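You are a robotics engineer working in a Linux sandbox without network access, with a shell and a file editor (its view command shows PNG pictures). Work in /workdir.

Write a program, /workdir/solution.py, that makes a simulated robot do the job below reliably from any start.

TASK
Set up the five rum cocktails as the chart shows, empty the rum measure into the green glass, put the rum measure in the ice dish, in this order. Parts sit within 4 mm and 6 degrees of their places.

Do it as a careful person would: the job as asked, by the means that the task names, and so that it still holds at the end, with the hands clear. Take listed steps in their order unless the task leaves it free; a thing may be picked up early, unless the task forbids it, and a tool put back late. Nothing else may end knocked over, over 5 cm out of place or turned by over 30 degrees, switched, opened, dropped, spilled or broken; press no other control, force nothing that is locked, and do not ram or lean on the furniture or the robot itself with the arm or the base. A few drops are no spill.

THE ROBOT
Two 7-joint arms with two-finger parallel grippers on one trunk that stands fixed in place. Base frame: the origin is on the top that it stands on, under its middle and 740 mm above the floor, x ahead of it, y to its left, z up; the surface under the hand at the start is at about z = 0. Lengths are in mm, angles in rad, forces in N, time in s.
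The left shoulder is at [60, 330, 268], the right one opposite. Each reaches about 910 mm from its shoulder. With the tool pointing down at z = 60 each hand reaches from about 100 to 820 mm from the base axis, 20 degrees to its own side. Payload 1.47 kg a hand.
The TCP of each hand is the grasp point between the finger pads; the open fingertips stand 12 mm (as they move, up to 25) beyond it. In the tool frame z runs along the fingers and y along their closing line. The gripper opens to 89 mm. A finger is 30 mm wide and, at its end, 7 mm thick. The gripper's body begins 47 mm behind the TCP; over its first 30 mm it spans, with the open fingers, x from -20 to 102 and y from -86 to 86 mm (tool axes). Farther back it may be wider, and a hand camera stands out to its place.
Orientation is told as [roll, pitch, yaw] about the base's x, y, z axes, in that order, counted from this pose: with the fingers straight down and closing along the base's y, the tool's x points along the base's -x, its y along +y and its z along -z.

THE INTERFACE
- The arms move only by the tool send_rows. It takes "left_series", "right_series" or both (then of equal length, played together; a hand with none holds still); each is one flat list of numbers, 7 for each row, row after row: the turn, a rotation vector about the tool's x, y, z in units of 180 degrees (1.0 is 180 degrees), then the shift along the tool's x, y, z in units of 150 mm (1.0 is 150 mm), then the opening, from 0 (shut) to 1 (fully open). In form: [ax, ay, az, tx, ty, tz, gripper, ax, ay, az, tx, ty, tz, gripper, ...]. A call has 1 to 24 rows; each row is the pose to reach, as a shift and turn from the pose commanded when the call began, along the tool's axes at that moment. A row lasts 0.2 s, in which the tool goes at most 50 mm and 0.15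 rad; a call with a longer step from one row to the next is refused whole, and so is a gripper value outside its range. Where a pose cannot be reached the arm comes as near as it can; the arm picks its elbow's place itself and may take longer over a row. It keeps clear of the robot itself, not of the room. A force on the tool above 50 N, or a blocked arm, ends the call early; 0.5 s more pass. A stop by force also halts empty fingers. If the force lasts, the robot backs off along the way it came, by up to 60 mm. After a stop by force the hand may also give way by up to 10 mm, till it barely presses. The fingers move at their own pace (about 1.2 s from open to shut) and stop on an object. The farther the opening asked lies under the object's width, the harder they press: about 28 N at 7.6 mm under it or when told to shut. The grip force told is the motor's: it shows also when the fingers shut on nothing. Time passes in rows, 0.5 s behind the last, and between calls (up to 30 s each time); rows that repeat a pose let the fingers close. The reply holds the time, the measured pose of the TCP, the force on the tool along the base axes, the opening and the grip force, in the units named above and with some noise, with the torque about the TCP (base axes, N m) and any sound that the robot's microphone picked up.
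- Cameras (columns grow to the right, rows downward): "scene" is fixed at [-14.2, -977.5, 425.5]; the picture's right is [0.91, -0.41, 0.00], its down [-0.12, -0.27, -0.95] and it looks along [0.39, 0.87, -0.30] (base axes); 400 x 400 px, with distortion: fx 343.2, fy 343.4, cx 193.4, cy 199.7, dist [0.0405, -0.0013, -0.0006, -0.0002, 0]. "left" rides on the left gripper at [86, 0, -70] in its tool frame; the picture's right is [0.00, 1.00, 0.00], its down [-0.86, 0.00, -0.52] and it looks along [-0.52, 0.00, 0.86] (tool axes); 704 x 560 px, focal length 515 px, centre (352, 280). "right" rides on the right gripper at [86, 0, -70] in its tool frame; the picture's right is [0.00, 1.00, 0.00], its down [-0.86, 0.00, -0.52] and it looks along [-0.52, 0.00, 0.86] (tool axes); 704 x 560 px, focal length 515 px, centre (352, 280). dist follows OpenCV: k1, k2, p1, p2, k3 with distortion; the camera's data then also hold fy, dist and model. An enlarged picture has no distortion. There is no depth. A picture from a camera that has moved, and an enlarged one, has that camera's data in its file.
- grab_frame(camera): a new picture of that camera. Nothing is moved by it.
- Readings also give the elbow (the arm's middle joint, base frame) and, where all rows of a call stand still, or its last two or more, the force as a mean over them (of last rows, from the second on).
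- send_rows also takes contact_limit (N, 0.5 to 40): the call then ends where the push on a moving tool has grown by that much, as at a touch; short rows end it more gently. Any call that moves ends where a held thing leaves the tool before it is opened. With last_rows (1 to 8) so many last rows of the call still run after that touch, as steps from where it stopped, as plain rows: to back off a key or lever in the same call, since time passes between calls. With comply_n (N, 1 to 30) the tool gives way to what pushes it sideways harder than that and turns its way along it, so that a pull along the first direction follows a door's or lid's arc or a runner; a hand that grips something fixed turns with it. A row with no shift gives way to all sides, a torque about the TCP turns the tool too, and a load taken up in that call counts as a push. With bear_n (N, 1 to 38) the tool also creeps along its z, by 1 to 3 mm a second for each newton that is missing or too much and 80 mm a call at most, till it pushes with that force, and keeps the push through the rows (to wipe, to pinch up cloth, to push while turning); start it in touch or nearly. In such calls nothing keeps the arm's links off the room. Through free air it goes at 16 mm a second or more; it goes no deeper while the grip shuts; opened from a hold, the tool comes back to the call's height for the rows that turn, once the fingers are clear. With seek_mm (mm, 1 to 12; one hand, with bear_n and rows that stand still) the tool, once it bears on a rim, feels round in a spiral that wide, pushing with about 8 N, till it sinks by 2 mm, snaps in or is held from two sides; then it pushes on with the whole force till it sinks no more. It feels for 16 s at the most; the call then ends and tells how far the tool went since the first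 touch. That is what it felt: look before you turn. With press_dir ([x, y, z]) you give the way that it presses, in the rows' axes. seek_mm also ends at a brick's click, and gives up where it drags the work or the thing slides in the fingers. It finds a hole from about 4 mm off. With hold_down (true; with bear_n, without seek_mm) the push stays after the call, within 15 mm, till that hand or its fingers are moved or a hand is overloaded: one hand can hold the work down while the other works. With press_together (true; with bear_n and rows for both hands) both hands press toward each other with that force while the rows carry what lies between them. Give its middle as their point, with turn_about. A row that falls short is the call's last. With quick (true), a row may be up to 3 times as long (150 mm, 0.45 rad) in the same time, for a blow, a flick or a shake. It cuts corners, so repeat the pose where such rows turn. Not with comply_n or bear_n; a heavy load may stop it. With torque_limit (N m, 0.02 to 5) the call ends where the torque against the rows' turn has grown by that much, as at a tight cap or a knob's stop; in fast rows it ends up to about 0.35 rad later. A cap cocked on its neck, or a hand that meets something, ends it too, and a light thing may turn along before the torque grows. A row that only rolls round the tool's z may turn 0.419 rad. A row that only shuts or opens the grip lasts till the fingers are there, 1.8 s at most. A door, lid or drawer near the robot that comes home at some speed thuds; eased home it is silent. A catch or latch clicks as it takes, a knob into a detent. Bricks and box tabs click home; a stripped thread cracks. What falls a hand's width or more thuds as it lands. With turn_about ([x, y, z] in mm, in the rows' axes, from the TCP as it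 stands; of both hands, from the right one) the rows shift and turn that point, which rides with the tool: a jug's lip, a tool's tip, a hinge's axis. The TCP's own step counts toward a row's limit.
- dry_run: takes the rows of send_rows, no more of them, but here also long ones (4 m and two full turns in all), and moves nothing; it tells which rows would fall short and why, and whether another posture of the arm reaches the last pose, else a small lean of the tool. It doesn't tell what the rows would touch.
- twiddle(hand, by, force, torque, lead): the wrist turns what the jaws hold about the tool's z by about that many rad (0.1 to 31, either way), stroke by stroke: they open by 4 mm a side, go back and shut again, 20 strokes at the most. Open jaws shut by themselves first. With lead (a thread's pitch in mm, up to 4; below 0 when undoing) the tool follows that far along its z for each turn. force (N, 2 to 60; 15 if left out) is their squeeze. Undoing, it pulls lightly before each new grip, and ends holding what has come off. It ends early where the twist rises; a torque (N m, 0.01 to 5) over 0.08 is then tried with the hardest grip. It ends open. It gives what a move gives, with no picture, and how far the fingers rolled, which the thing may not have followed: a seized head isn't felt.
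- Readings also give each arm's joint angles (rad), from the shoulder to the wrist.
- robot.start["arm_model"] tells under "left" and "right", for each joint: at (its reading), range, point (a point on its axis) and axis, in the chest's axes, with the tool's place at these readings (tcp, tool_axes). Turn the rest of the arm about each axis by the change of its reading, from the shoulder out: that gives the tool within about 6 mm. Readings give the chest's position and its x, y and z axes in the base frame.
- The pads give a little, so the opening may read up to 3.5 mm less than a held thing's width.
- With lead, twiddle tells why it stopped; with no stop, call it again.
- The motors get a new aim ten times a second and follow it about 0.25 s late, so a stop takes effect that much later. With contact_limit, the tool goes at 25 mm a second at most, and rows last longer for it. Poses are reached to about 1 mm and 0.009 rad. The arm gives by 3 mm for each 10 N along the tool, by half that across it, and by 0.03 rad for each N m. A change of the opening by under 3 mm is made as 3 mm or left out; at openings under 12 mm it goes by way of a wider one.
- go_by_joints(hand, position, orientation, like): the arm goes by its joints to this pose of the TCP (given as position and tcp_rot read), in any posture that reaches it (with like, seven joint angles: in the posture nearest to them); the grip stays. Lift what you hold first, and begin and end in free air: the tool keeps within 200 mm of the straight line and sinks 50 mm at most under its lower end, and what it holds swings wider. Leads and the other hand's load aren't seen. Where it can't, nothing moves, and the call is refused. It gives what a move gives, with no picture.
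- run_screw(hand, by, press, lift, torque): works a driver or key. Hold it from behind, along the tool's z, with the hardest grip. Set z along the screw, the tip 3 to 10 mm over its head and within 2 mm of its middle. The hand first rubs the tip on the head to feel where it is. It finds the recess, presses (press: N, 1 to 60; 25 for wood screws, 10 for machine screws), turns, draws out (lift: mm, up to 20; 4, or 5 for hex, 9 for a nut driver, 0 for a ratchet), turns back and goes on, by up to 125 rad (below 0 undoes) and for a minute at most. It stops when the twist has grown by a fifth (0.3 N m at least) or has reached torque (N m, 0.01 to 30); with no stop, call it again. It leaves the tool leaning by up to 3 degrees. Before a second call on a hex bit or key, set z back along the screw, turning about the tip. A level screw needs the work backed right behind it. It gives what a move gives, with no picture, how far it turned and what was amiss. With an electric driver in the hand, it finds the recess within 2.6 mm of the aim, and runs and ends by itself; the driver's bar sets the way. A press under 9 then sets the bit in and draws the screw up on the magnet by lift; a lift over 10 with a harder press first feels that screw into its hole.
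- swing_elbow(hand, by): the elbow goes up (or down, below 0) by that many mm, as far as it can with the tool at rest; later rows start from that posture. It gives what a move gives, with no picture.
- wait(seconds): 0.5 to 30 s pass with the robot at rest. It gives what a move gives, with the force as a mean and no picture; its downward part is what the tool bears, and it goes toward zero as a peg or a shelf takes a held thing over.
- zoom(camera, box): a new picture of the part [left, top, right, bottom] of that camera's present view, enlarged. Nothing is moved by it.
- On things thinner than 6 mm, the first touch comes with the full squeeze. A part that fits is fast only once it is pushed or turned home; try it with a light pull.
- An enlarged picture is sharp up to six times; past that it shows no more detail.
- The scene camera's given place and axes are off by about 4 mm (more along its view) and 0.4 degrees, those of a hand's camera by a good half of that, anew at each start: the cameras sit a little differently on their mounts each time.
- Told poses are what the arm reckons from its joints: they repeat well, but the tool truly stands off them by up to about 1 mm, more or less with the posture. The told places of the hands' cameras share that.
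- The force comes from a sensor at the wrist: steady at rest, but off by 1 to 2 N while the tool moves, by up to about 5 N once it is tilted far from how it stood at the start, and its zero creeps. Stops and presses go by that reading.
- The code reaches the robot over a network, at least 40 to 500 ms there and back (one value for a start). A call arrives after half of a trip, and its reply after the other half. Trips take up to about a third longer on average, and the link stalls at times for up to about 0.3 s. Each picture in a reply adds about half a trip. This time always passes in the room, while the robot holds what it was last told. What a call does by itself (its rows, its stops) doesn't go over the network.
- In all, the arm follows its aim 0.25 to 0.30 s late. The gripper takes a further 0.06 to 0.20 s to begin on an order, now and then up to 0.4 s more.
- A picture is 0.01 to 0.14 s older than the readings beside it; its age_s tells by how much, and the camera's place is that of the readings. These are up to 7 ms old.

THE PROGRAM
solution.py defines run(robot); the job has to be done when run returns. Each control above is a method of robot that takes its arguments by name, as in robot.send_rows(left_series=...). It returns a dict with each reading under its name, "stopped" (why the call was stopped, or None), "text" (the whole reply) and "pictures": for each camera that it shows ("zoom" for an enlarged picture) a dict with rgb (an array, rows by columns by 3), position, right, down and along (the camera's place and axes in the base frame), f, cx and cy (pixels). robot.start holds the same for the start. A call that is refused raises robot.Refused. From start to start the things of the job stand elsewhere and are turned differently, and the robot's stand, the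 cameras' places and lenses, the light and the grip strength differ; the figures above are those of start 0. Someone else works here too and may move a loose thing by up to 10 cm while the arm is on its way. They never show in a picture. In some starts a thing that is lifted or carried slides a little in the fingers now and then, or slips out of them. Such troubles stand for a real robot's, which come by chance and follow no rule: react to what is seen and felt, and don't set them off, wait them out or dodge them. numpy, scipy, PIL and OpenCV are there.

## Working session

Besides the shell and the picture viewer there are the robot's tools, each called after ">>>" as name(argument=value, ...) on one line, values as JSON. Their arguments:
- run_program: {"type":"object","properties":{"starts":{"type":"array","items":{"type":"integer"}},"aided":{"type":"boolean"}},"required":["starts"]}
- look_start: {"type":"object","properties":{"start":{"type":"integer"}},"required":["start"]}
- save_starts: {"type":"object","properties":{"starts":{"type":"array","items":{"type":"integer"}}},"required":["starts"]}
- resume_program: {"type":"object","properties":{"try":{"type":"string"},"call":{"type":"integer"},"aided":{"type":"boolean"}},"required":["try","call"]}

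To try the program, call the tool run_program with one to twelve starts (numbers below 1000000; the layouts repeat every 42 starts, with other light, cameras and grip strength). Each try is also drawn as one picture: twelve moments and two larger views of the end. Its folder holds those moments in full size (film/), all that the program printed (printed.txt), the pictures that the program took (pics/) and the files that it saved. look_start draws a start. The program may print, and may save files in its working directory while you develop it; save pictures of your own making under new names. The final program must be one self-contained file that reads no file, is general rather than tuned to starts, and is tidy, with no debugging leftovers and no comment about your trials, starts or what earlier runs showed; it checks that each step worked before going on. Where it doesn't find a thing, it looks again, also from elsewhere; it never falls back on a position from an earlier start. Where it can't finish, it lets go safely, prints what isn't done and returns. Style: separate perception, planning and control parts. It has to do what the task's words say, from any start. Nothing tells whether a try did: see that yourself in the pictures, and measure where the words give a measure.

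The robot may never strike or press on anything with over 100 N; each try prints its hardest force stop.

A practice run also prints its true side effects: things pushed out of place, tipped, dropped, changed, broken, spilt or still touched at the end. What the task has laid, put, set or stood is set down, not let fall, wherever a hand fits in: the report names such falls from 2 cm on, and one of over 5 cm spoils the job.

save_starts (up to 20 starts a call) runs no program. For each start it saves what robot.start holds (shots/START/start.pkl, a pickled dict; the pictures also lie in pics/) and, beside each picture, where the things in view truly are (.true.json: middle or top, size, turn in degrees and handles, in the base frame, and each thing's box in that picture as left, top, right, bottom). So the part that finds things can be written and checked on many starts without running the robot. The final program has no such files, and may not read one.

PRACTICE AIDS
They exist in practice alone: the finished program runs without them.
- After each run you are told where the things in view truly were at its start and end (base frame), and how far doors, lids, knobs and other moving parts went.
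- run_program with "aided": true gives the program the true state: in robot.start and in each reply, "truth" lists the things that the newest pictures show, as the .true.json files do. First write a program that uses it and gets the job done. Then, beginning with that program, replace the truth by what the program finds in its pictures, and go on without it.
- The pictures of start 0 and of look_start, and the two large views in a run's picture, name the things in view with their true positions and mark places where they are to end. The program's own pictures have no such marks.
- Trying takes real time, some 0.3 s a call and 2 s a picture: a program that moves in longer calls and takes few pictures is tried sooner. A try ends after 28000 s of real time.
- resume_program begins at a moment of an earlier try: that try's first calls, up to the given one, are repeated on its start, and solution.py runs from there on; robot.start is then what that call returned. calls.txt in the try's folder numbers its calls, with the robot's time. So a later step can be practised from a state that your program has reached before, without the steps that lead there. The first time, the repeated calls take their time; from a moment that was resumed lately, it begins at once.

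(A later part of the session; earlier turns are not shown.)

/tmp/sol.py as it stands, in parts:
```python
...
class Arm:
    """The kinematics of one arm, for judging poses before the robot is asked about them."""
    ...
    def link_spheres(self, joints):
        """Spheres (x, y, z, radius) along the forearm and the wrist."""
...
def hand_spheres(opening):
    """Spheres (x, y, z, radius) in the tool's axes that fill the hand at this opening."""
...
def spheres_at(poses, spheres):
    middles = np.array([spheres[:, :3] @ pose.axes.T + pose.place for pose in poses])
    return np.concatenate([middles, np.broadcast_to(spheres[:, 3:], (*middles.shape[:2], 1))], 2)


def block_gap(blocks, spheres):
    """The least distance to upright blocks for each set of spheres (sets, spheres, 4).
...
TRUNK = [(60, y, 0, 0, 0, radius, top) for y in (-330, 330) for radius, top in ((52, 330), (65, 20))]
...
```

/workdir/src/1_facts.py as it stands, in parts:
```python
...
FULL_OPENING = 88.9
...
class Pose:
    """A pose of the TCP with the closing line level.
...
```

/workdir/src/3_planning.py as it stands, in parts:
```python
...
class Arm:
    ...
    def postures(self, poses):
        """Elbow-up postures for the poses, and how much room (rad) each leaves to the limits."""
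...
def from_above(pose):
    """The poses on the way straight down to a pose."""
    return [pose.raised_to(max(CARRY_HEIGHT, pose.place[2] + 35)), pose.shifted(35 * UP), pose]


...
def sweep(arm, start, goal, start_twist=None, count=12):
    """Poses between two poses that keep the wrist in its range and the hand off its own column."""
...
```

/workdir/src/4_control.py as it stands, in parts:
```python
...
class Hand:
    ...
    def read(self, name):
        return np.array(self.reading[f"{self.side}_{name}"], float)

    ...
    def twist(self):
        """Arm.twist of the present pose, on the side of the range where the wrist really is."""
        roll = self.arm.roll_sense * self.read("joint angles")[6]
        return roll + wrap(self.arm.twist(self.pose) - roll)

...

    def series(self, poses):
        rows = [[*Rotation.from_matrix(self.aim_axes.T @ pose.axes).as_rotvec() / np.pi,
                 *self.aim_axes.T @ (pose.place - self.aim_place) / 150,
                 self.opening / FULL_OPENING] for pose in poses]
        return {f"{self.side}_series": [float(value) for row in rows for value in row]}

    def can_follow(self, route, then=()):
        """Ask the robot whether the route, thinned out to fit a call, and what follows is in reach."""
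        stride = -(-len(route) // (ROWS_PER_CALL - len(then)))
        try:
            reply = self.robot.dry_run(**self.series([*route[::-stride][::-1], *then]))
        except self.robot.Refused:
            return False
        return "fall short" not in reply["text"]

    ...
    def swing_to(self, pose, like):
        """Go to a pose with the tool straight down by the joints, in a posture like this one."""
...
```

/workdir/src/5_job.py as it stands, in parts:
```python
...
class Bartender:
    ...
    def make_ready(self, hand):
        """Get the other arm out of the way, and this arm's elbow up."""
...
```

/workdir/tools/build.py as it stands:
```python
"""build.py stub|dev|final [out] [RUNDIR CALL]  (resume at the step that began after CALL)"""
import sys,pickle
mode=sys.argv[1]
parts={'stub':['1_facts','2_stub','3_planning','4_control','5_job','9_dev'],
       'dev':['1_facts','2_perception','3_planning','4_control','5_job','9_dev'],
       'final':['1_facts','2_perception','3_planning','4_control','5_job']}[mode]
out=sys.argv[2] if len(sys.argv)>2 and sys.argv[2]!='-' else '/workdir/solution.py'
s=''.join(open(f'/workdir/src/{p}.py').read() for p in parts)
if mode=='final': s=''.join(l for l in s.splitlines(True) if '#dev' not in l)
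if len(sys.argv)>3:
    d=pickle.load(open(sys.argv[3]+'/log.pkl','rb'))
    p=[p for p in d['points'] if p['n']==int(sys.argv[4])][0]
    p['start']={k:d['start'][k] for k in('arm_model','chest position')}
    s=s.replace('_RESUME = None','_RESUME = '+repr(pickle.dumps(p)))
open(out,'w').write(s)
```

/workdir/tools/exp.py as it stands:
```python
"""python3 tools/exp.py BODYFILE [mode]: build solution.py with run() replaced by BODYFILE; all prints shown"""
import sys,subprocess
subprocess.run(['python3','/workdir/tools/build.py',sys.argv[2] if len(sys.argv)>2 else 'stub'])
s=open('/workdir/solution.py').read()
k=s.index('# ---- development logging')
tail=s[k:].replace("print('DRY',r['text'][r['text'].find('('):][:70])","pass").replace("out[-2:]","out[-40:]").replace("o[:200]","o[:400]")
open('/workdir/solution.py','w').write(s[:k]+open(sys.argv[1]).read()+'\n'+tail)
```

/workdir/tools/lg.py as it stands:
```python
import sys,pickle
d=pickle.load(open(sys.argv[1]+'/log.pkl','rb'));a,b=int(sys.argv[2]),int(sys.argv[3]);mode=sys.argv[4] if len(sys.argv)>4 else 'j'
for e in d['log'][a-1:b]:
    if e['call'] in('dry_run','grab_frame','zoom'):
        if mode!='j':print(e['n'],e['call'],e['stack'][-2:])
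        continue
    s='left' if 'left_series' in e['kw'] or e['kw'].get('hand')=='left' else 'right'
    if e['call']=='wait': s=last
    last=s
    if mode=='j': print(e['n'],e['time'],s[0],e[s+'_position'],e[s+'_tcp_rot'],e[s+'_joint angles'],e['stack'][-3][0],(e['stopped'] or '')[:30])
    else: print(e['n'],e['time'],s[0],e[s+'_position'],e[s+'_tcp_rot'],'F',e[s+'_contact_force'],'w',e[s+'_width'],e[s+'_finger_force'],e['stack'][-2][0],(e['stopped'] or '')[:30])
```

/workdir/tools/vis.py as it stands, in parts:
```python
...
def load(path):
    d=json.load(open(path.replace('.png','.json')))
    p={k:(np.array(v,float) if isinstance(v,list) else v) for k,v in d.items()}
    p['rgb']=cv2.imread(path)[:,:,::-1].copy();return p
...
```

```bash
cd /workdir && sed -n '/garnish green/,$p' runs/020_start0/log.txt | cut -c1-150 | uniq -f1 -c | head -60; echo; cat runs/020_start2/log.txt | cut -c1-130 | grep -v DRY; grep -c DRY runs/020_start2/log.txt;  python3 tools/lg.py runs/020_start2 355 367 j
```

```text
      1 [252] == garnish green lime
      1 [258] plan left 0.25 1.15
      1 [268] DRY (row 1: the arm would meet the robot's body; short by 39.0 mm and 0.0 
      1 [282] green lime True foot at [-0.41  0.05  0.21] [0.4 0.2 0.5]
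      1 [287] == garnish blue lime
      1 [289] plan left 0.25 1.25
      1 [319] blue lime True foot at [ 0.38 -0.3   0.14] [ 0.6 -0.2 -0.1]
      1 [324] == garnish orange orange
      1 [326] park refused
      1 [327] DRY (row 8: the arm would meet the other arm; short by 65.0 mm and 0.262 r
      1 [328] DRY (row 18: the arm would meet the other arm; short by 68.0 mm and 0.209 
      1 [329] DRY (row 8: the arm would meet the other arm; short by 63.0 mm and 0.087 r
      1 [330] DRY (row 18: the arm would meet the other arm; short by 68.0 mm and 0.209 
      1 [334] plan right -0.25 1.02
      1 [356] DRY (row 11: joint 2, 7 at its end (1 is at the shoulder); short by 11.0 m
      1 [357] DRY (row 17: the arm would meet the robot's body; short by 12.0 mm and 1.6
      1 [360] MOVED glass 3
      1 [365] orange orange False foot at [0.37 0.49 0.9 ] [ 0.  -0.1  0.1]
      1 [370] == garnish yellow pineapple
      1 [376] plan left -0.25 1.45
      1 [383] DRY (row 1: the arm would meet the robot's body; short by 6.0 mm and 0.0 r
      1 [401] yellow pineapple False foot at [ 0.06 -0.29  0.47] [0.4 0.  0.1]
      1 [406] == garnish red lemon
      1 [408] plan left -0.25 1.58
      1 [419] DRY (row 1: the arm is stretched; short by 33.0 mm and 0.0 rad; no clear p
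      1 [435] red lemon False foot at [ 0.03 -0.12  0.74] [0.2 0.  0.1]
      1 [440] == add_rum
      1 [442] DRY (row 20: the arm would meet the other arm; short by 9.0 mm and 0.262 r
      1 [443] DRY (row 18: the arm would meet the other arm; short by 9.0 mm and 0.262 r
      1 EXC arrange:711 < take:730 < add_rum:855 < g:943 < serve:892 Trouble('neither hand reaches')
      1 real 707s {'grab_frame': 107, 'go_by_joints': 36, 'dry_run': 47, 'send_rows': 508}

[0] == survey
[23] == place_glass green
[26] plan right 0.0 2.08
[32] MOVED glass 88
[35] plan right 0.0 1.97
[65] green foot at [ 0.55  0.3  -0.  ]
[69] == place_glass blue
[71] plan right 0.0 2.1
[90] blue foot at [-0.06  0.51 -0.19]
[94] == place_glass orange
[96] plan right 0.0 2.08
[116] orange foot at [ 0.49  0.4  -0.  ]
[120] == place_glass yellow
[122] plan right 0.0 2.0
[143] yellow foot at [0.84 0.59 0.  ]
[147] == place_glass red
[153] plan left 0.0 1.98
[176] red foot at [ 0.51 -0.65  0.1 ]
[180] == add_ice green 0.0
[193] plan right 0.25 1.34
[217] == add_ice blue 0.4363323129985824
[254] plan left -0.65 0.3
[279] == add_ice orange 0.8726646259971648
[290] plan left -0.65 0.61
[314] == garnish green lime
[319] plan left 0.25 1.26
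[341] green lime False foot at [0.84 0.36 0.26] [-0.3  0.3 -0.6]
[346] == garnish blue lime
[354] plan left -0.25 0.79
EXC send:547 < settle:590 < take:758 < garnish:834 < g:943 < serve:892 Trouble('the left arm fell short')
real 426s {'grab_frame': 58, 'go_by_joints': 27, 'dry_run': 49, 'send_rows': 285}
47
355 369.4 l [320.8, 118.2, 189.5] [-0.004, 0.248, 2.077] [0.471, -0.6, 0.162, 2.754, 0.281, 0.773, -0.63] take 
357 374.5 l [184.5, -384.9, 188.0] [0.002, -0.244, -1.693] [1.108, 0.836, 0.476, 1.077, -0.319, 1.063, 2.974] travel 
359 377.1 l [185.5, -384.3, 93.9] [0.002, -0.244, -1.693] [1.733, 0.963, -0.59, 1.18, 0.686, 0.941, 2.501] take 
363 378.9 l [254.4, -393.3, 114.9] [0.002, -0.246, -1.693] [1.553, 1.051, -0.567, 0.932, 0.667, 1.077, 2.473] take 
365 380.7 l [184.7, -384.9, 94.6] [0.002, -0.246, -1.693] [1.723, 0.956, -0.567, 1.182, 0.661, 0.934, 2.512] take 
366 383.4 l [185.2, -384.8, 66.6] [0.002, -0.246, -1.693] [1.553, 0.932, -0.269, 1.211, 0.393, 0.812, 2.621] shift 
367 384.2 l [185.2, -384.9, 66.9] [0.002, -0.246, -1.693] [1.553, 0.932, -0.269, 1.211, 0.391, 0.812, 2.621] take 
```

```bash
cd /workdir && cat > /tmp/body.py <<'E'
def run(robot):
    import pickle
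    B=Bartender(robot); L,R=B.hands
    rng=np.random.default_rng(1); res=[]
    def sample(y0,n):
        P=[]
        while len(P)<n:
            r=rng.uniform(115,230);a=rng.uniform(-1.7,1.7)
            p=Pose(np.array([60+r*np.cos(a),y0+r*np.sin(a),rng.choice([52,110])]),rng.uniform(-3.14,3.14),rng.choice([0,0.25,-0.25,0.45,-0.45,0.65,-0.65]))
            if abs(L.arm.twist(p))<2.8 and (y0>0 or L.arm.postures([p])[1][0]>0.05): P.append(p)
        return P
    def probe(P,tag):
        for p in P:
            way=from_above(p)
            route=sweep(L.arm,L.pose,way[0],L.twist)
            t=robot.dry_run(**L.series(route+way[1:]))['text']
            res.append((tag,p.place,p.heading,p.tilt,t[:260]))
    far=sample(-330,110); near=sample(330,110)
    B.make_ready(L)
    probe(far,'A'); probe(near,'own')
    print(R.swing_to(Pose(np.array([200,-700.,340]),1.6),[1.3,-1.4,-0.6,1.9,-1.1,2.3,0]),R.read('joint angles'),R.read('elbow'))
    probe(far,'B')
    robot.grab_frame(camera='scene')
    pickle.dump(res,open('res.pkl','wb'))
E
python3 tools/exp.py /tmp/body.py; grep DRY runs/020_start2/log.txt | cut -c1-75 | sed 's/.*: //; s/;.*//' | sort | uniq -c; python3 tools/lg.py runs/020_start0 320 327 j
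```

```text
      2 the arm is stretched
     25 the arm would meet the other arm
     20 the arm would meet the robot's body
321 536.6 l [175.3, -80.0, 123.4] [-0.003, 0.253, 1.831] [0.951, -0.126, 0.356, 2.594, 0.099, 0.414, -0.086] garnish 
322 538.8 l [174.9, -79.8, 154.0] [-0.003, 0.255, 1.831] [0.96, -0.202, 0.346, 2.56, 0.131, 0.52, -0.108] shift 
324 541.3 l [175.2, -79.2, 190.4] [-0.003, 0.255, 1.831] [0.963, -0.279, 0.33, 2.512, 0.15, 0.646, -0.124] rise 
326 544.5 l [299.3, -79.3, 331.2] [-0.005, 0.009, 2.086] [0.798, -0.026, 0.243, 1.775, 0.002, 1.382, -0.016] travel 
```

>>> run_program(starts=[0], aided=true)

```text
start 0: the program ran to its end; ended at 164 s after 333 calls; force stops 0; side effects: none; picture: runs/021_start0/film.png
truly, at the start (base frame, mm): tasting board middle [219.0, -27.0, 11.0], turned 75.0 degrees; green glass middle [454.0, -157.0, 41.0], turned 34.0 degrees; ice block middle [280.0, 376.0, 20.0], turned -34.0 degrees; lime wheel middle [288.0, -374.0, 27.0], turned -101.0 degrees; blue glass middle [505.0, 218.0, 41.0], turned -179.0 degrees; ice block middle [334.0, 351.0, 20.0], turned -27.0 degrees; lime wheel middle [221.0, -361.0, 27.0], turned -101.0 degrees; orange glass middle [448.0, -40.0, 41.0], turned -144.0 degrees; ice block middle [305.0, 431.0, 20.0], turned -20.0 degrees; orange wheel middle [355.0, -388.0, 33.0], turned -101.0 degrees; yellow glass middle [421.0, -493.0, 41.0], turned -10.0 degrees; pineapple wedge middle [255.0, -368.0, 27.0], turned -101.0 degrees; red glass middle [388.0, 103.0, 41.0], turned -96.0 degrees; lemon wheel middle [321.0, -381.0, 30.0], turned -101.0 degrees; rum measure middle [416.0, 219.0, 28.0], turned -91.0 degrees; dish top [320.0, 391.0, 4.0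], turned -25.0 degrees
truly, at the end (base frame, mm): tasting board middle [219.0, -27.0, 11.0], turned 75.0 degrees; green glass middle [454.0, -157.0, 41.0], turned 34.0 degrees; ice block middle [280.0, 376.0, 20.0], turned -34.0 degrees; lime wheel middle [288.0, -374.0, 27.0], turned -101.0 degrees; blue glass middle [505.0, 218.0, 41.0], turned -179.0 degrees; ice block middle [334.0, 351.0, 20.0], turned -27.0 degrees; lime wheel middle [221.0, -361.0, 27.0], turned -101.0 degrees; orange glass middle [448.0, -40.0, 41.0], turned -144.0 degrees; ice block middle [305.0, 431.0, 20.0], turned -20.0 degrees; orange wheel middle [355.0, -388.0, 33.0], turned -101.0 degrees; yellow glass middle [421.0, -493.0, 41.0], turned -10.0 degrees; pineapple wedge middle [255.0, -368.0, 27.0], turned -101.0 degrees; red glass middle [388.0, 103.0, 41.0], turned -96.0 degrees; lemon wheel middle [321.0, -381.0, 30.0], turned -101.0 degrees; rum measure middle [416.0, 219.0, 28.0], turned -91.0 degrees; dish top [320.0, 391.0, 4.0], turned -25.0 degrees
[222] True [ 0.34 -0.85 -1.    1.96 -0.7   1.7   0.98] [-116.  -438.   481.8]
real 234s {'go_by_joints': 4, 'dry_run': 227, 'grab_frame': 1}
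```

```bash
cd /workdir && python3 tools/build.py stub /tmp/sol.py && cat > /tmp/an.py <<'E'
import sys;sys.path[:0]=['/tmp','/workdir/tools']
import sol as S,pickle,numpy as np,re
from sol import *
res=pickle.load(open('/workdir/runs/021_start0/res.pkl','rb'))
st=pickle.load(open('/workdir/shots/0/start.pkl','rb'))
a=Arm(st['arm_model']['left'],np.array(st['chest position']))
for tag in('A','own'):
    R=[r for r in res if r[0]==tag]
    rows=[]
    for r in R:
        P=from_above(Pose(*r[1:4]));j,sl=a.postures(P);L=a.link_spheres(j)
        ok='fall short' not in r[4]
        why=re.search(r'\(row \d+: ([^;]*);',r[4])
        rows.append((block_gap(TRUNK,L).min(),block_gap(TRUNK,spheres_at(P,hand_spheres(30))).min(),sl.min(),ok,why.group(1)[-10:] if why else '',r[1].round(),r[3],a.twist(P[-1])))
    rows.sort(key=lambda x:min(x[0],x[1]))
    print(tag)
    for x in rows:
        if x[1]>0 and x[0]>-45: print('%4.0f %4.0f %5.2f'%x[:3],'OK' if x[3] else '--',x[4],'%d,%d,%d'%tuple(x[5]),x[6],'%.1f'%x[7])
E
python3 /tmp/an.py | paste - - | column -t -s$'\t'
```

```text
bash: column: command not found
```

```bash
cd /workdir && python3 /tmp/an.py | awk '{printf "%-56s%s", $0, (NR%2?"|":"\n")}' | sed 's/  */ /g'
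```

```text
A | -45 3 0.49 -- other arm 56,-197,52 0.45 2.3 
 -32 29 0.87 OK 132,-129,110 -0.65 -1.9 | -31 64 0.93 -- other arm 67,-156,52 0.25 1.2 
 -29 30 1.04 -- other arm 55,-198,110 0.25 0.9 | -20 9 1.07 -- other arm 120,-227,110 0.65 0.9 
 -18 41 0.82 OK 37,-105,110 0.0 0.5 | -12 6 -1.00 -- other arm 197,-341,110 -0.25 -1.1 
 -11 3 1.01 -- other arm 160,-404,110 0.25 -0.2 | -5 7 1.31 -- other arm 149,-186,52 -0.45 -1.3 
 -3 21 -1.00 -- other arm 174,-389,52 0.0 -1.1 | 38 1 1.43 -- other arm 59,-207,52 -0.45 1.2 
 2 11 0.13 -- other arm 34,-126,52 0.45 -2.8 | 3 6 0.99 -- other arm 174,-274,110 -0.25 -0.3 
 4 37 0.52 OK 81,-120,110 0.45 -0.2 | 55 5 1.18 -- other arm 176,-325,110 0.65 -0.1 
 11 79 0.51 -- shoulder) 82,-153,110 0.0 2.5 | 13 11 0.98 -- other arm 256,-398,52 0.45 0.8 
 28 20 1.19 -- other arm 65,-197,110 0.25 -1.5 | 20 29 -1.00 -- stretched 241,-416,110 -0.25 -2.5 
 21 35 1.12 -- other arm 145,-203,52 -0.25 -2.0 | 31 22 0.63 -- other arm 145,-228,52 -0.25 -2.6 
 22 22 1.14 -- other arm 141,-217,110 0.25 0.9 | 30 26 1.19 OK 209,-258,110 -0.25 -0.7 
 26 57 0.93 OK 59,-122,110 0.25 -1.7 | 27 66 0.70 -- shoulder) 113,-198,110 -0.45 2.7 
 28 71 0.78 OK 124,-145,52 0.25 0.6 | 28 53 0.91 -- other arm 111,-169,52 0.0 -2.1 
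 115 31 0.95 OK 205,-305,52 0.45 -1.8 | 34 46 1.16 OK 53,-110,52 -0.45 0.8 
 37 34 0.55 OK 105,-112,52 0.65 -0.6 | 55 36 1.49 OK 158,-187,110 -0.25 -0.1 
 72 39 -1.00 -- stretched 210,-323,52 0.25 -2.5 | 42 39 0.73 -- stretched 188,-422,52 -0.45 2.5 
 40 42 0.94 -- other arm 161,-222,110 0.65 0.5 | 44 41 0.31 -- shoulder) 217,-342,110 0.0 2.7 
 44 52 0.90 OK 266,-356,110 0.25 1.1 | 56 45 0.97 OK 159,-209,52 0.0 -2.1 
 58 46 1.33 -- shoulder) 212,-213,110 0.25 1.4 | 46 62 1.02 -- other arm 105,-183,52 -0.25 2.0 
 47 46 1.02 OK 195,-230,110 -0.65 -2.5 | 47 51 1.01 OK 257,-369,110 0.25 0.7 
 48 48 0.60 -- shoulder) 146,-209,52 0.0 2.5 | 75 48 1.40 -- other arm 149,-239,110 -0.25 1.7 
 94 48 1.23 -- shoulder) 188,-305,110 -0.45 2.2 | 72 48 1.07 -- stretched 201,-408,110 -0.65 2.5 
 49 112 0.63 OK 195,-148,52 0.65 -0.2 | 51 65 1.05 -- other arm 104,-168,52 -0.25 1.6 
 88 53 0.78 -- shoulder) 219,-328,52 -0.65 2.8 | 80 54 0.42 OK 193,-233,52 0.25 -2.5 
 57 55 0.62 -- shoulder) 160,-212,52 0.0 2.4 | 137 56 1.04 OK 231,-317,52 0.45 -1.6 
 134 56 1.33 -- other arm 184,-252,52 -0.65 1.6 | 74 58 0.30 OK 134,-163,110 0.65 -2.6 
 80 58 1.08 -- shoulder) 151,-217,52 -0.45 2.2 | 65 60 0.94 OK 137,-162,52 0.25 -1.1 
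 61 87 1.11 OK 212,-175,110 -0.25 -2.0 | 97 62 1.03 OK 166,-188,52 0.45 -1.1 
 63 63 1.14 OK 224,-245,110 0.45 0.6 | 70 65 -1.00 -- stretched 210,-314,110 -0.25 0.6 
 115 72 1.37 OK 156,-170,110 -0.65 0.8 | 73 97 0.86 -- shoulder) 187,-180,110 0.0 2.2 
 104 75 1.41 OK 170,-179,52 -0.45 0.8 | 79 109 0.79 -- shoulder) 147,-164,110 -0.65 2.4 
 80 90 1.02 OK 214,-200,52 0.25 0.2 | 86 90 1.31 -- shoulder) 242,-276,52 0.0 1.6 
 92 104 1.29 OK 182,-144,110 -0.25 0.4 | 134 96 0.91 OK 227,-397,110 0.65 -1.1 
 104 97 1.45 OK 271,-323,110 0.45 -0.3 | 123 99 1.14 -- other arm 134,-153,52 -0.65 1.6 
 101 122 1.11 -- shoulder) 263,-240,110 0.0 1.9 | 187 105 0.78 OK 251,-280,52 0.65 -1.9 
 140 109 1.37 -- shoulder) 235,-232,52 -0.45 1.5 | 121 116 0.58 OK 254,-292,110 -0.25 0.7 
 122 118 0.62 OK 248,-213,52 0.25 -2.3 | 151 118 1.12 OK 259,-255,52 0.65 -1.1 
 163 134 1.29 -- shoulder) 224,-171,52 -0.65 1.6 |own 
 -44 41 -0.13 -- shoulder) 143,176,110 0.25 -0.8 | -40 42 -0.08 OK 190,304,52 -0.25 -0.9 
 -38 30 -0.05 -- bot's body 136,447,52 0.45 -1.7 | -35 57 -0.04 -- shoulder) 216,327,52 -0.25 1.1 
 -31 37 -0.09 OK 85,194,110 0.0 1.0 | -28 28 -0.08 -- bot's body 209,314,110 -0.45 -1.9 
 -25 25 -0.07 -- bot's body 88,469,110 0.25 -1.5 | -24 97 -0.01 -- shoulder) 127,539,52 -0.45 2.0 
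 -24 54 -0.00 -- bot's body 221,256,52 0.65 1.3 | -23 69 0.00 OK 196,431,52 -0.25 -1.1 
 -20 35 0.01 -- bot's body 170,389,52 0.45 -2.1 | -19 61 0.02 OK 50,166,52 0.25 -2.2 
 -19 38 0.01 -- bot's body 213,293,52 -0.65 -1.7 | -15 57 -0.01 -- shoulder) 56,507,110 -0.45 1.8 
 -15 64 0.03 -- bot's body 111,473,52 -0.25 -0.3 | -15 43 -0.02 -- shoulder) 103,484,110 -0.25 1.6 
 -12 49 0.04 -- bot's body 58,501,110 0.65 1.3 | -10 38 0.05 -- bot's body 217,339,110 0.65 -1.4 
 -7 79 0.02 -- shoulder) 186,194,110 0.0 1.0 | -6 23 0.03 -- bot's body 106,448,110 -0.45 -1.4 
 -5 77 0.04 -- shoulder) 165,492,110 0.0 1.4 | -4 53 0.06 -- shoulder) 227,311,110 -0.45 1.6 
 -2 71 0.08 -- shoulder) 85,522,110 0.65 -1.3 | -1 36 0.07 -- bot's body 74,469,110 -0.45 1.3 
 -1 65 0.06 -- shoulder) 231,368,110 0.25 1.8 | -0 67 0.08 -- bot's body 223,238,52 0.65 1.4 
 1 92 0.08 OK 168,155,110 0.0 -1.3 | 2 10 0.08 -- bot's body 134,235,52 0.45 -2.7 
 5 24 0.10 -- bot's body 154,246,110 -0.65 -1.4 | 5 42 0.09 OK 151,209,110 0.25 -2.4 
 6 114 0.10 OK 229,199,110 0.0 -0.8 | 7 98 0.10 -- shoulder) 62,531,52 0.25 2.0 
 8 93 0.11 OK 219,192,110 0.25 -1.6 | 9 65 0.12 OK 158,475,110 -0.45 -1.4 
 10 121 0.12 -- shoulder) 187,511,110 0.0 0.4 | 12 73 0.12 OK 132,152,52 0.65 -1.4 
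 12 105 0.13 -- shoulder) 113,549,110 0.45 1.3 | 36 14 0.36 OK 59,180,52 -0.65 0.0 
 14 64 0.14 -- bot's body 42,498,110 -0.45 -1.3 | 15 59 0.14 -- shoulder) 48,173,110 0.45 1.9 
 15 108 0.12 -- shoulder) 263,415,52 0.25 1.8 | 17 50 0.15 -- bot's body 106,481,110 0.65 1.6 
 59 20 0.33 OK 45,108,52 -0.65 1.4 | 22 53 0.15 -- bot's body 159,211,52 -0.65 1.4 
 23 65 0.17 OK 71,484,110 0.45 -2.1 | 23 98 0.17 -- shoulder) 35,525,110 0.25 2.1 
 29 24 0.19 -- shoulder) 86,118,110 0.45 1.6 | 28 36 0.19 OK 192,374,110 0.45 -2.5 
 31 52 0.20 OK 112,214,110 -0.45 0.1 | 34 98 0.20 -- shoulder) 247,440,110 -0.65 1.7 
 34 60 0.21 OK 180,253,110 -0.45 0.6 | 35 103 0.21 OK 212,195,52 0.45 -1.9 
 40 94 0.23 OK 267,296,110 0.65 -1.5 | 40 84 0.24 -- shoulder) 231,282,52 -0.45 0.7 
 41 90 0.24 -- shoulder) 40,512,52 -0.45 0.8 | 54 48 0.30 OK 156,231,52 -0.65 0.4 
 61 49 0.33 OK 98,208,110 -0.65 0.1 | 49 101 0.27 OK 142,146,110 -0.25 0.2 
 54 51 0.18 OK 195,358,110 0.65 -2.4 | 54 89 0.28 OK 233,205,110 0.25 -2.6 
 56 60 0.17 -- bot's body 127,484,110 0.45 2.6 | 69 62 0.37 OK 147,215,110 -0.65 0.3 
 62 106 0.34 OK 257,324,52 -0.45 -0.3 | 68 97 0.21 OK 242,271,52 0.65 -2.2 
 69 100 0.38 OK 237,377,110 -0.65 -1.0 | 70 96 0.25 OK 239,423,110 0.45 -2.5 
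 75 123 0.36 -- bot's body 106,546,110 0.45 2.3 | 81 116 0.42 -- shoulder) 80,539,52 -0.65 1.0 
 83 115 0.24 OK 170,522,110 0.45 -2.5 | 86 137 0.45 -- shoulder) 67,560,52 -0.45 0.4 
 91 87 0.05 -- bot's body 205,434,110 0.65 2.8 | 89 94 0.47 -- bot's body 192,439,110 -0.65 -0.0 
 103 131 0.53 -- shoulder) 107,541,110 -0.65 0.7 |
```

```bash
cd /workdir && python3 - <<'E'
s=open('src/4_control.py').read()
a=s.index("    def series(self, poses):"); b=s.index("    def can_follow")
s=s[:a]+'''    def series(self, poses):
        """The rows for the poses. Their turns run on smoothly past half a turn."""
        rows, last = [], np.zeros(3)
        for pose in poses:
            turn = Rotation.from_matrix(self.aim_axes.T @ pose.axes).as_rotvec() / np.pi
            other = turn - 2 * turn / max(np.linalg.norm(turn), 1e-9)
            last = min((turn, other), key=lambda vector: np.linalg.norm(vector - last))
            shift = self.aim_axes.T @ (pose.place - self.aim_place) / 150
            rows += [*last, *shift, self.opening / FULL_OPENING]
        return {f"{self.side}_series": [float(value) for value in rows]}

'''+s[b:]
open('src/4_control.py','w').write(s)
s=open('/tmp/body.py').read()
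a=s.index("    print(R.swing_to"); b=s.index("    pickle.dump")
s=s[:a]+s[b:]
s=s.replace("    B.make_ready(L)\n","    L.parked=True; B.make_ready(L)\n")
open('/tmp/body.py','w').write(s)
E
python3 tools/exp.py /tmp/body.py
```

```text
(no output)
```

>>> run_program(starts=[0], aided=true)

```text
start 0: the program ran to its end; ended at 114 s after 222 calls; force stops 0; side effects: none; picture: runs/022_start0/film.png
truly, at the start (base frame, mm): tasting board middle [219.0, -27.0, 11.0], turned 75.0 degrees; green glass middle [454.0, -157.0, 41.0], turned 34.0 degrees; ice block middle [280.0, 376.0, 20.0], turned -34.0 degrees; lime wheel middle [288.0, -374.0, 27.0], turned -101.0 degrees; blue glass middle [505.0, 218.0, 41.0], turned -179.0 degrees; ice block middle [334.0, 351.0, 20.0], turned -27.0 degrees; lime wheel middle [221.0, -361.0, 27.0], turned -101.0 degrees; orange glass middle [448.0, -40.0, 41.0], turned -144.0 degrees; ice block middle [305.0, 431.0, 20.0], turned -20.0 degrees; orange wheel middle [355.0, -388.0, 33.0], turned -101.0 degrees; yellow glass middle [421.0, -493.0, 41.0], turned -10.0 degrees; pineapple wedge middle [255.0, -368.0, 27.0], turned -101.0 degrees; red glass middle [388.0, 103.0, 41.0], turned -96.0 degrees; lemon wheel middle [321.0, -381.0, 30.0], turned -101.0 degrees; rum measure middle [416.0, 219.0, 28.0], turned -91.0 degrees; dish top [320.0, 391.0, 4.0], turned -25.0 degrees
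truly, at the end (base frame, mm): tasting board middle [219.0, -27.0, 11.0], turned 75.0 degrees; green glass middle [454.0, -157.0, 41.0], turned 34.0 degrees; ice block middle [280.0, 376.0, 20.0], turned -34.0 degrees; lime wheel middle [288.0, -374.0, 27.0], turned -101.0 degrees; blue glass middle [505.0, 218.0, 41.0], turned -179.0 degrees; ice block middle [334.0, 351.0, 20.0], turned -27.0 degrees; lime wheel middle [221.0, -361.0, 27.0], turned -101.0 degrees; orange glass middle [448.0, -40.0, 41.0], turned -144.0 degrees; ice block middle [305.0, 431.0, 20.0], turned -20.0 degrees; orange wheel middle [355.0, -388.0, 33.0], turned -101.0 degrees; yellow glass middle [421.0, -493.0, 41.0], turned -10.0 degrees; pineapple wedge middle [255.0, -368.0, 27.0], turned -101.0 degrees; red glass middle [388.0, 103.0, 41.0], turned -96.0 degrees; lemon wheel middle [321.0, -381.0, 30.0], turned -101.0 degrees; rum measure middle [416.0, 219.0, 28.0], turned -91.0 degrees; dish top [320.0, 391.0, 4.0], turned -25.0 degrees
real 108s {'go_by_joints': 5, 'dry_run': 101}
```

```bash
cd /workdir && sed -i 's/021_start0/022_start0/' /tmp/an.py && sed -i 's/if x\[1\]>0 and x\[0\]>-45:/if x[1]>0 and x[0]>-35 and not(x[3] and min(x[:2])>65):/' /tmp/an.py && python3 /tmp/an.py | awk '{printf "%-56s%s", $0, (NR%3?"|":"\n")}' | sed 's/  */ /g'
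```

```text
A | -32 29 0.87 OK 132,-129,110 -0.65 -1.9 | -31 64 0.93 -- other arm 67,-156,52 0.25 1.2 
 -29 30 1.04 -- other arm 55,-198,110 0.25 0.9 | -20 9 1.07 -- other arm 120,-227,110 0.65 0.9 | -18 41 0.82 OK 37,-105,110 0.0 0.5 
 -12 6 -1.00 -- stretched 197,-341,110 -0.25 -1.1 | -11 3 1.01 -- other arm 160,-404,110 0.25 -0.2 | -5 7 1.31 -- other arm 149,-186,52 -0.45 -1.3 
 -3 21 -1.00 -- other arm 174,-389,52 0.0 -1.1 | 38 1 1.43 -- other arm 59,-207,52 -0.45 1.2 | 2 11 0.13 -- other arm 34,-126,52 0.45 -2.8 
 3 6 0.99 -- other arm 174,-274,110 -0.25 -0.3 | 4 37 0.52 OK 81,-120,110 0.45 -0.2 | 55 5 1.18 -- other arm 176,-325,110 0.65 -0.1 
 11 79 0.51 OK 82,-153,110 0.0 2.5 | 13 11 0.98 -- other arm 256,-398,52 0.45 0.8 | 28 20 1.19 -- other arm 65,-197,110 0.25 -1.5 
 20 29 -1.00 -- other arm 241,-416,110 -0.25 -2.5 | 21 35 1.12 -- other arm 145,-203,52 -0.25 -2.0 | 31 22 0.63 -- other arm 145,-228,52 -0.25 -2.6 
 22 22 1.14 -- other arm 141,-217,110 0.25 0.9 | 30 26 1.19 OK 209,-258,110 -0.25 -0.7 | 26 57 0.93 OK 59,-122,110 0.25 -1.7 
 27 66 0.70 OK 113,-198,110 -0.45 2.7 | 28 71 0.78 OK 124,-145,52 0.25 0.6 | 28 53 0.91 -- other arm 111,-169,52 0.0 -2.1 
 115 31 0.95 OK 205,-305,52 0.45 -1.8 | 34 46 1.16 OK 53,-110,52 -0.45 0.8 | 37 34 0.55 OK 105,-112,52 0.65 -0.6 
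 55 36 1.49 OK 158,-187,110 -0.25 -0.1 | 72 39 -1.00 -- stretched 210,-323,52 0.25 -2.5 | 42 39 0.73 -- other arm 188,-422,52 -0.45 2.5 
 40 42 0.94 -- other arm 161,-222,110 0.65 0.5 | 44 41 0.31 -- other arm 217,-342,110 0.0 2.7 | 44 52 0.90 OK 266,-356,110 0.25 1.1 
 56 45 0.97 OK 159,-209,52 0.0 -2.1 | 58 46 1.33 OK 212,-213,110 0.25 1.4 | 46 62 1.02 OK 105,-183,52 -0.25 2.0 
 47 46 1.02 OK 195,-230,110 -0.65 -2.5 | 47 51 1.01 OK 257,-369,110 0.25 0.7 | 48 48 0.60 OK 146,-209,52 0.0 2.5 
 75 48 1.40 OK 149,-239,110 -0.25 1.7 | 94 48 1.23 OK 188,-305,110 -0.45 2.2 | 72 48 1.07 OK 201,-408,110 -0.65 2.5 
 49 112 0.63 OK 195,-148,52 0.65 -0.2 | 51 65 1.05 OK 104,-168,52 -0.25 1.6 | 88 53 0.78 OK 219,-328,52 -0.65 2.8 
 80 54 0.42 OK 193,-233,52 0.25 -2.5 | 57 55 0.62 OK 160,-212,52 0.0 2.4 | 137 56 1.04 OK 231,-317,52 0.45 -1.6 
 134 56 1.33 OK 184,-252,52 -0.65 1.6 | 74 58 0.30 OK 134,-163,110 0.65 -2.6 | 80 58 1.08 OK 151,-217,52 -0.45 2.2 
 65 60 0.94 OK 137,-162,52 0.25 -1.1 | 61 87 1.11 OK 212,-175,110 -0.25 -2.0 | 97 62 1.03 OK 166,-188,52 0.45 -1.1 
 63 63 1.14 OK 224,-245,110 0.45 0.6 | 70 65 -1.00 -- stretched 210,-314,110 -0.25 0.6 |own 
 -35 57 -0.04 OK 216,327,52 -0.25 1.1 | -31 37 -0.09 OK 85,194,110 0.0 1.0 | -28 28 -0.08 -- bot's body 209,314,110 -0.45 -1.9 
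 -25 25 -0.07 -- bot's body 88,469,110 0.25 -1.5 | -24 97 -0.01 OK 127,539,52 -0.45 2.0 | -24 54 -0.00 OK 221,256,52 0.65 1.3 
 -23 69 0.00 OK 196,431,52 -0.25 -1.1 | -20 35 0.01 -- bot's body 170,389,52 0.45 -2.1 | -19 61 0.02 OK 50,166,52 0.25 -2.2 
 -19 38 0.01 -- bot's body 213,293,52 -0.65 -1.7 | -15 57 -0.01 OK 56,507,110 -0.45 1.8 | -15 64 0.03 OK 111,473,52 -0.25 -0.3 
 -15 43 -0.02 OK 103,484,110 -0.25 1.6 | -12 49 0.04 OK 58,501,110 0.65 1.3 | -10 38 0.05 -- bot's body 217,339,110 0.65 -1.4 
 -7 79 0.02 OK 186,194,110 0.0 1.0 | -6 23 0.03 -- bot's body 106,448,110 -0.45 -1.4 | -5 77 0.04 OK 165,492,110 0.0 1.4 
 -4 53 0.06 OK 227,311,110 -0.45 1.6 | -2 71 0.08 OK 85,522,110 0.65 -1.3 | -1 36 0.07 OK 74,469,110 -0.45 1.3 
 -1 65 0.06 OK 231,368,110 0.25 1.8 | -0 67 0.08 OK 223,238,52 0.65 1.4 | 1 92 0.08 OK 168,155,110 0.0 -1.3 
 2 10 0.08 -- bot's body 134,235,52 0.45 -2.7 | 5 24 0.10 -- bot's body 154,246,110 -0.65 -1.4 | 5 42 0.09 OK 151,209,110 0.25 -2.4 
 6 114 0.10 OK 229,199,110 0.0 -0.8 | 7 98 0.10 OK 62,531,52 0.25 2.0 | 8 93 0.11 OK 219,192,110 0.25 -1.6 
 9 65 0.12 OK 158,475,110 -0.45 -1.4 | 10 121 0.12 OK 187,511,110 0.0 0.4 | 12 73 0.12 OK 132,152,52 0.65 -1.4 
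 12 105 0.13 OK 113,549,110 0.45 1.3 | 36 14 0.36 OK 59,180,52 -0.65 0.0 | 14 64 0.14 OK 42,498,110 -0.45 -1.3 
 15 59 0.14 OK 48,173,110 0.45 1.9 | 15 108 0.12 OK 263,415,52 0.25 1.8 | 17 50 0.15 OK 106,481,110 0.65 1.6 
 59 20 0.33 OK 45,108,52 -0.65 1.4 | 22 53 0.15 OK 159,211,52 -0.65 1.4 | 23 65 0.17 OK 71,484,110 0.45 -2.1 
 23 98 0.17 OK 35,525,110 0.25 2.1 | 29 24 0.19 OK 86,118,110 0.45 1.6 | 28 36 0.19 OK 192,374,110 0.45 -2.5 
 31 52 0.20 OK 112,214,110 -0.45 0.1 | 34 98 0.20 OK 247,440,110 -0.65 1.7 | 34 60 0.21 OK 180,253,110 -0.45 0.6 
 35 103 0.21 OK 212,195,52 0.45 -1.9 | 40 94 0.23 OK 267,296,110 0.65 -1.5 | 40 84 0.24 OK 231,282,52 -0.45 0.7 
 41 90 0.24 OK 40,512,52 -0.45 0.8 | 54 48 0.30 OK 156,231,52 -0.65 0.4 | 61 49 0.33 OK 98,208,110 -0.65 0.1 
 49 101 0.27 OK 142,146,110 -0.25 0.2 | 54 51 0.18 OK 195,358,110 0.65 -2.4 | 54 89 0.28 OK 233,205,110 0.25 -2.6 
 56 60 0.17 OK 127,484,110 0.45 2.6 | 69 62 0.37 OK 147,215,110 -0.65 0.3 | 62 106 0.34 OK 257,324,52 -0.45 -0.3 
```

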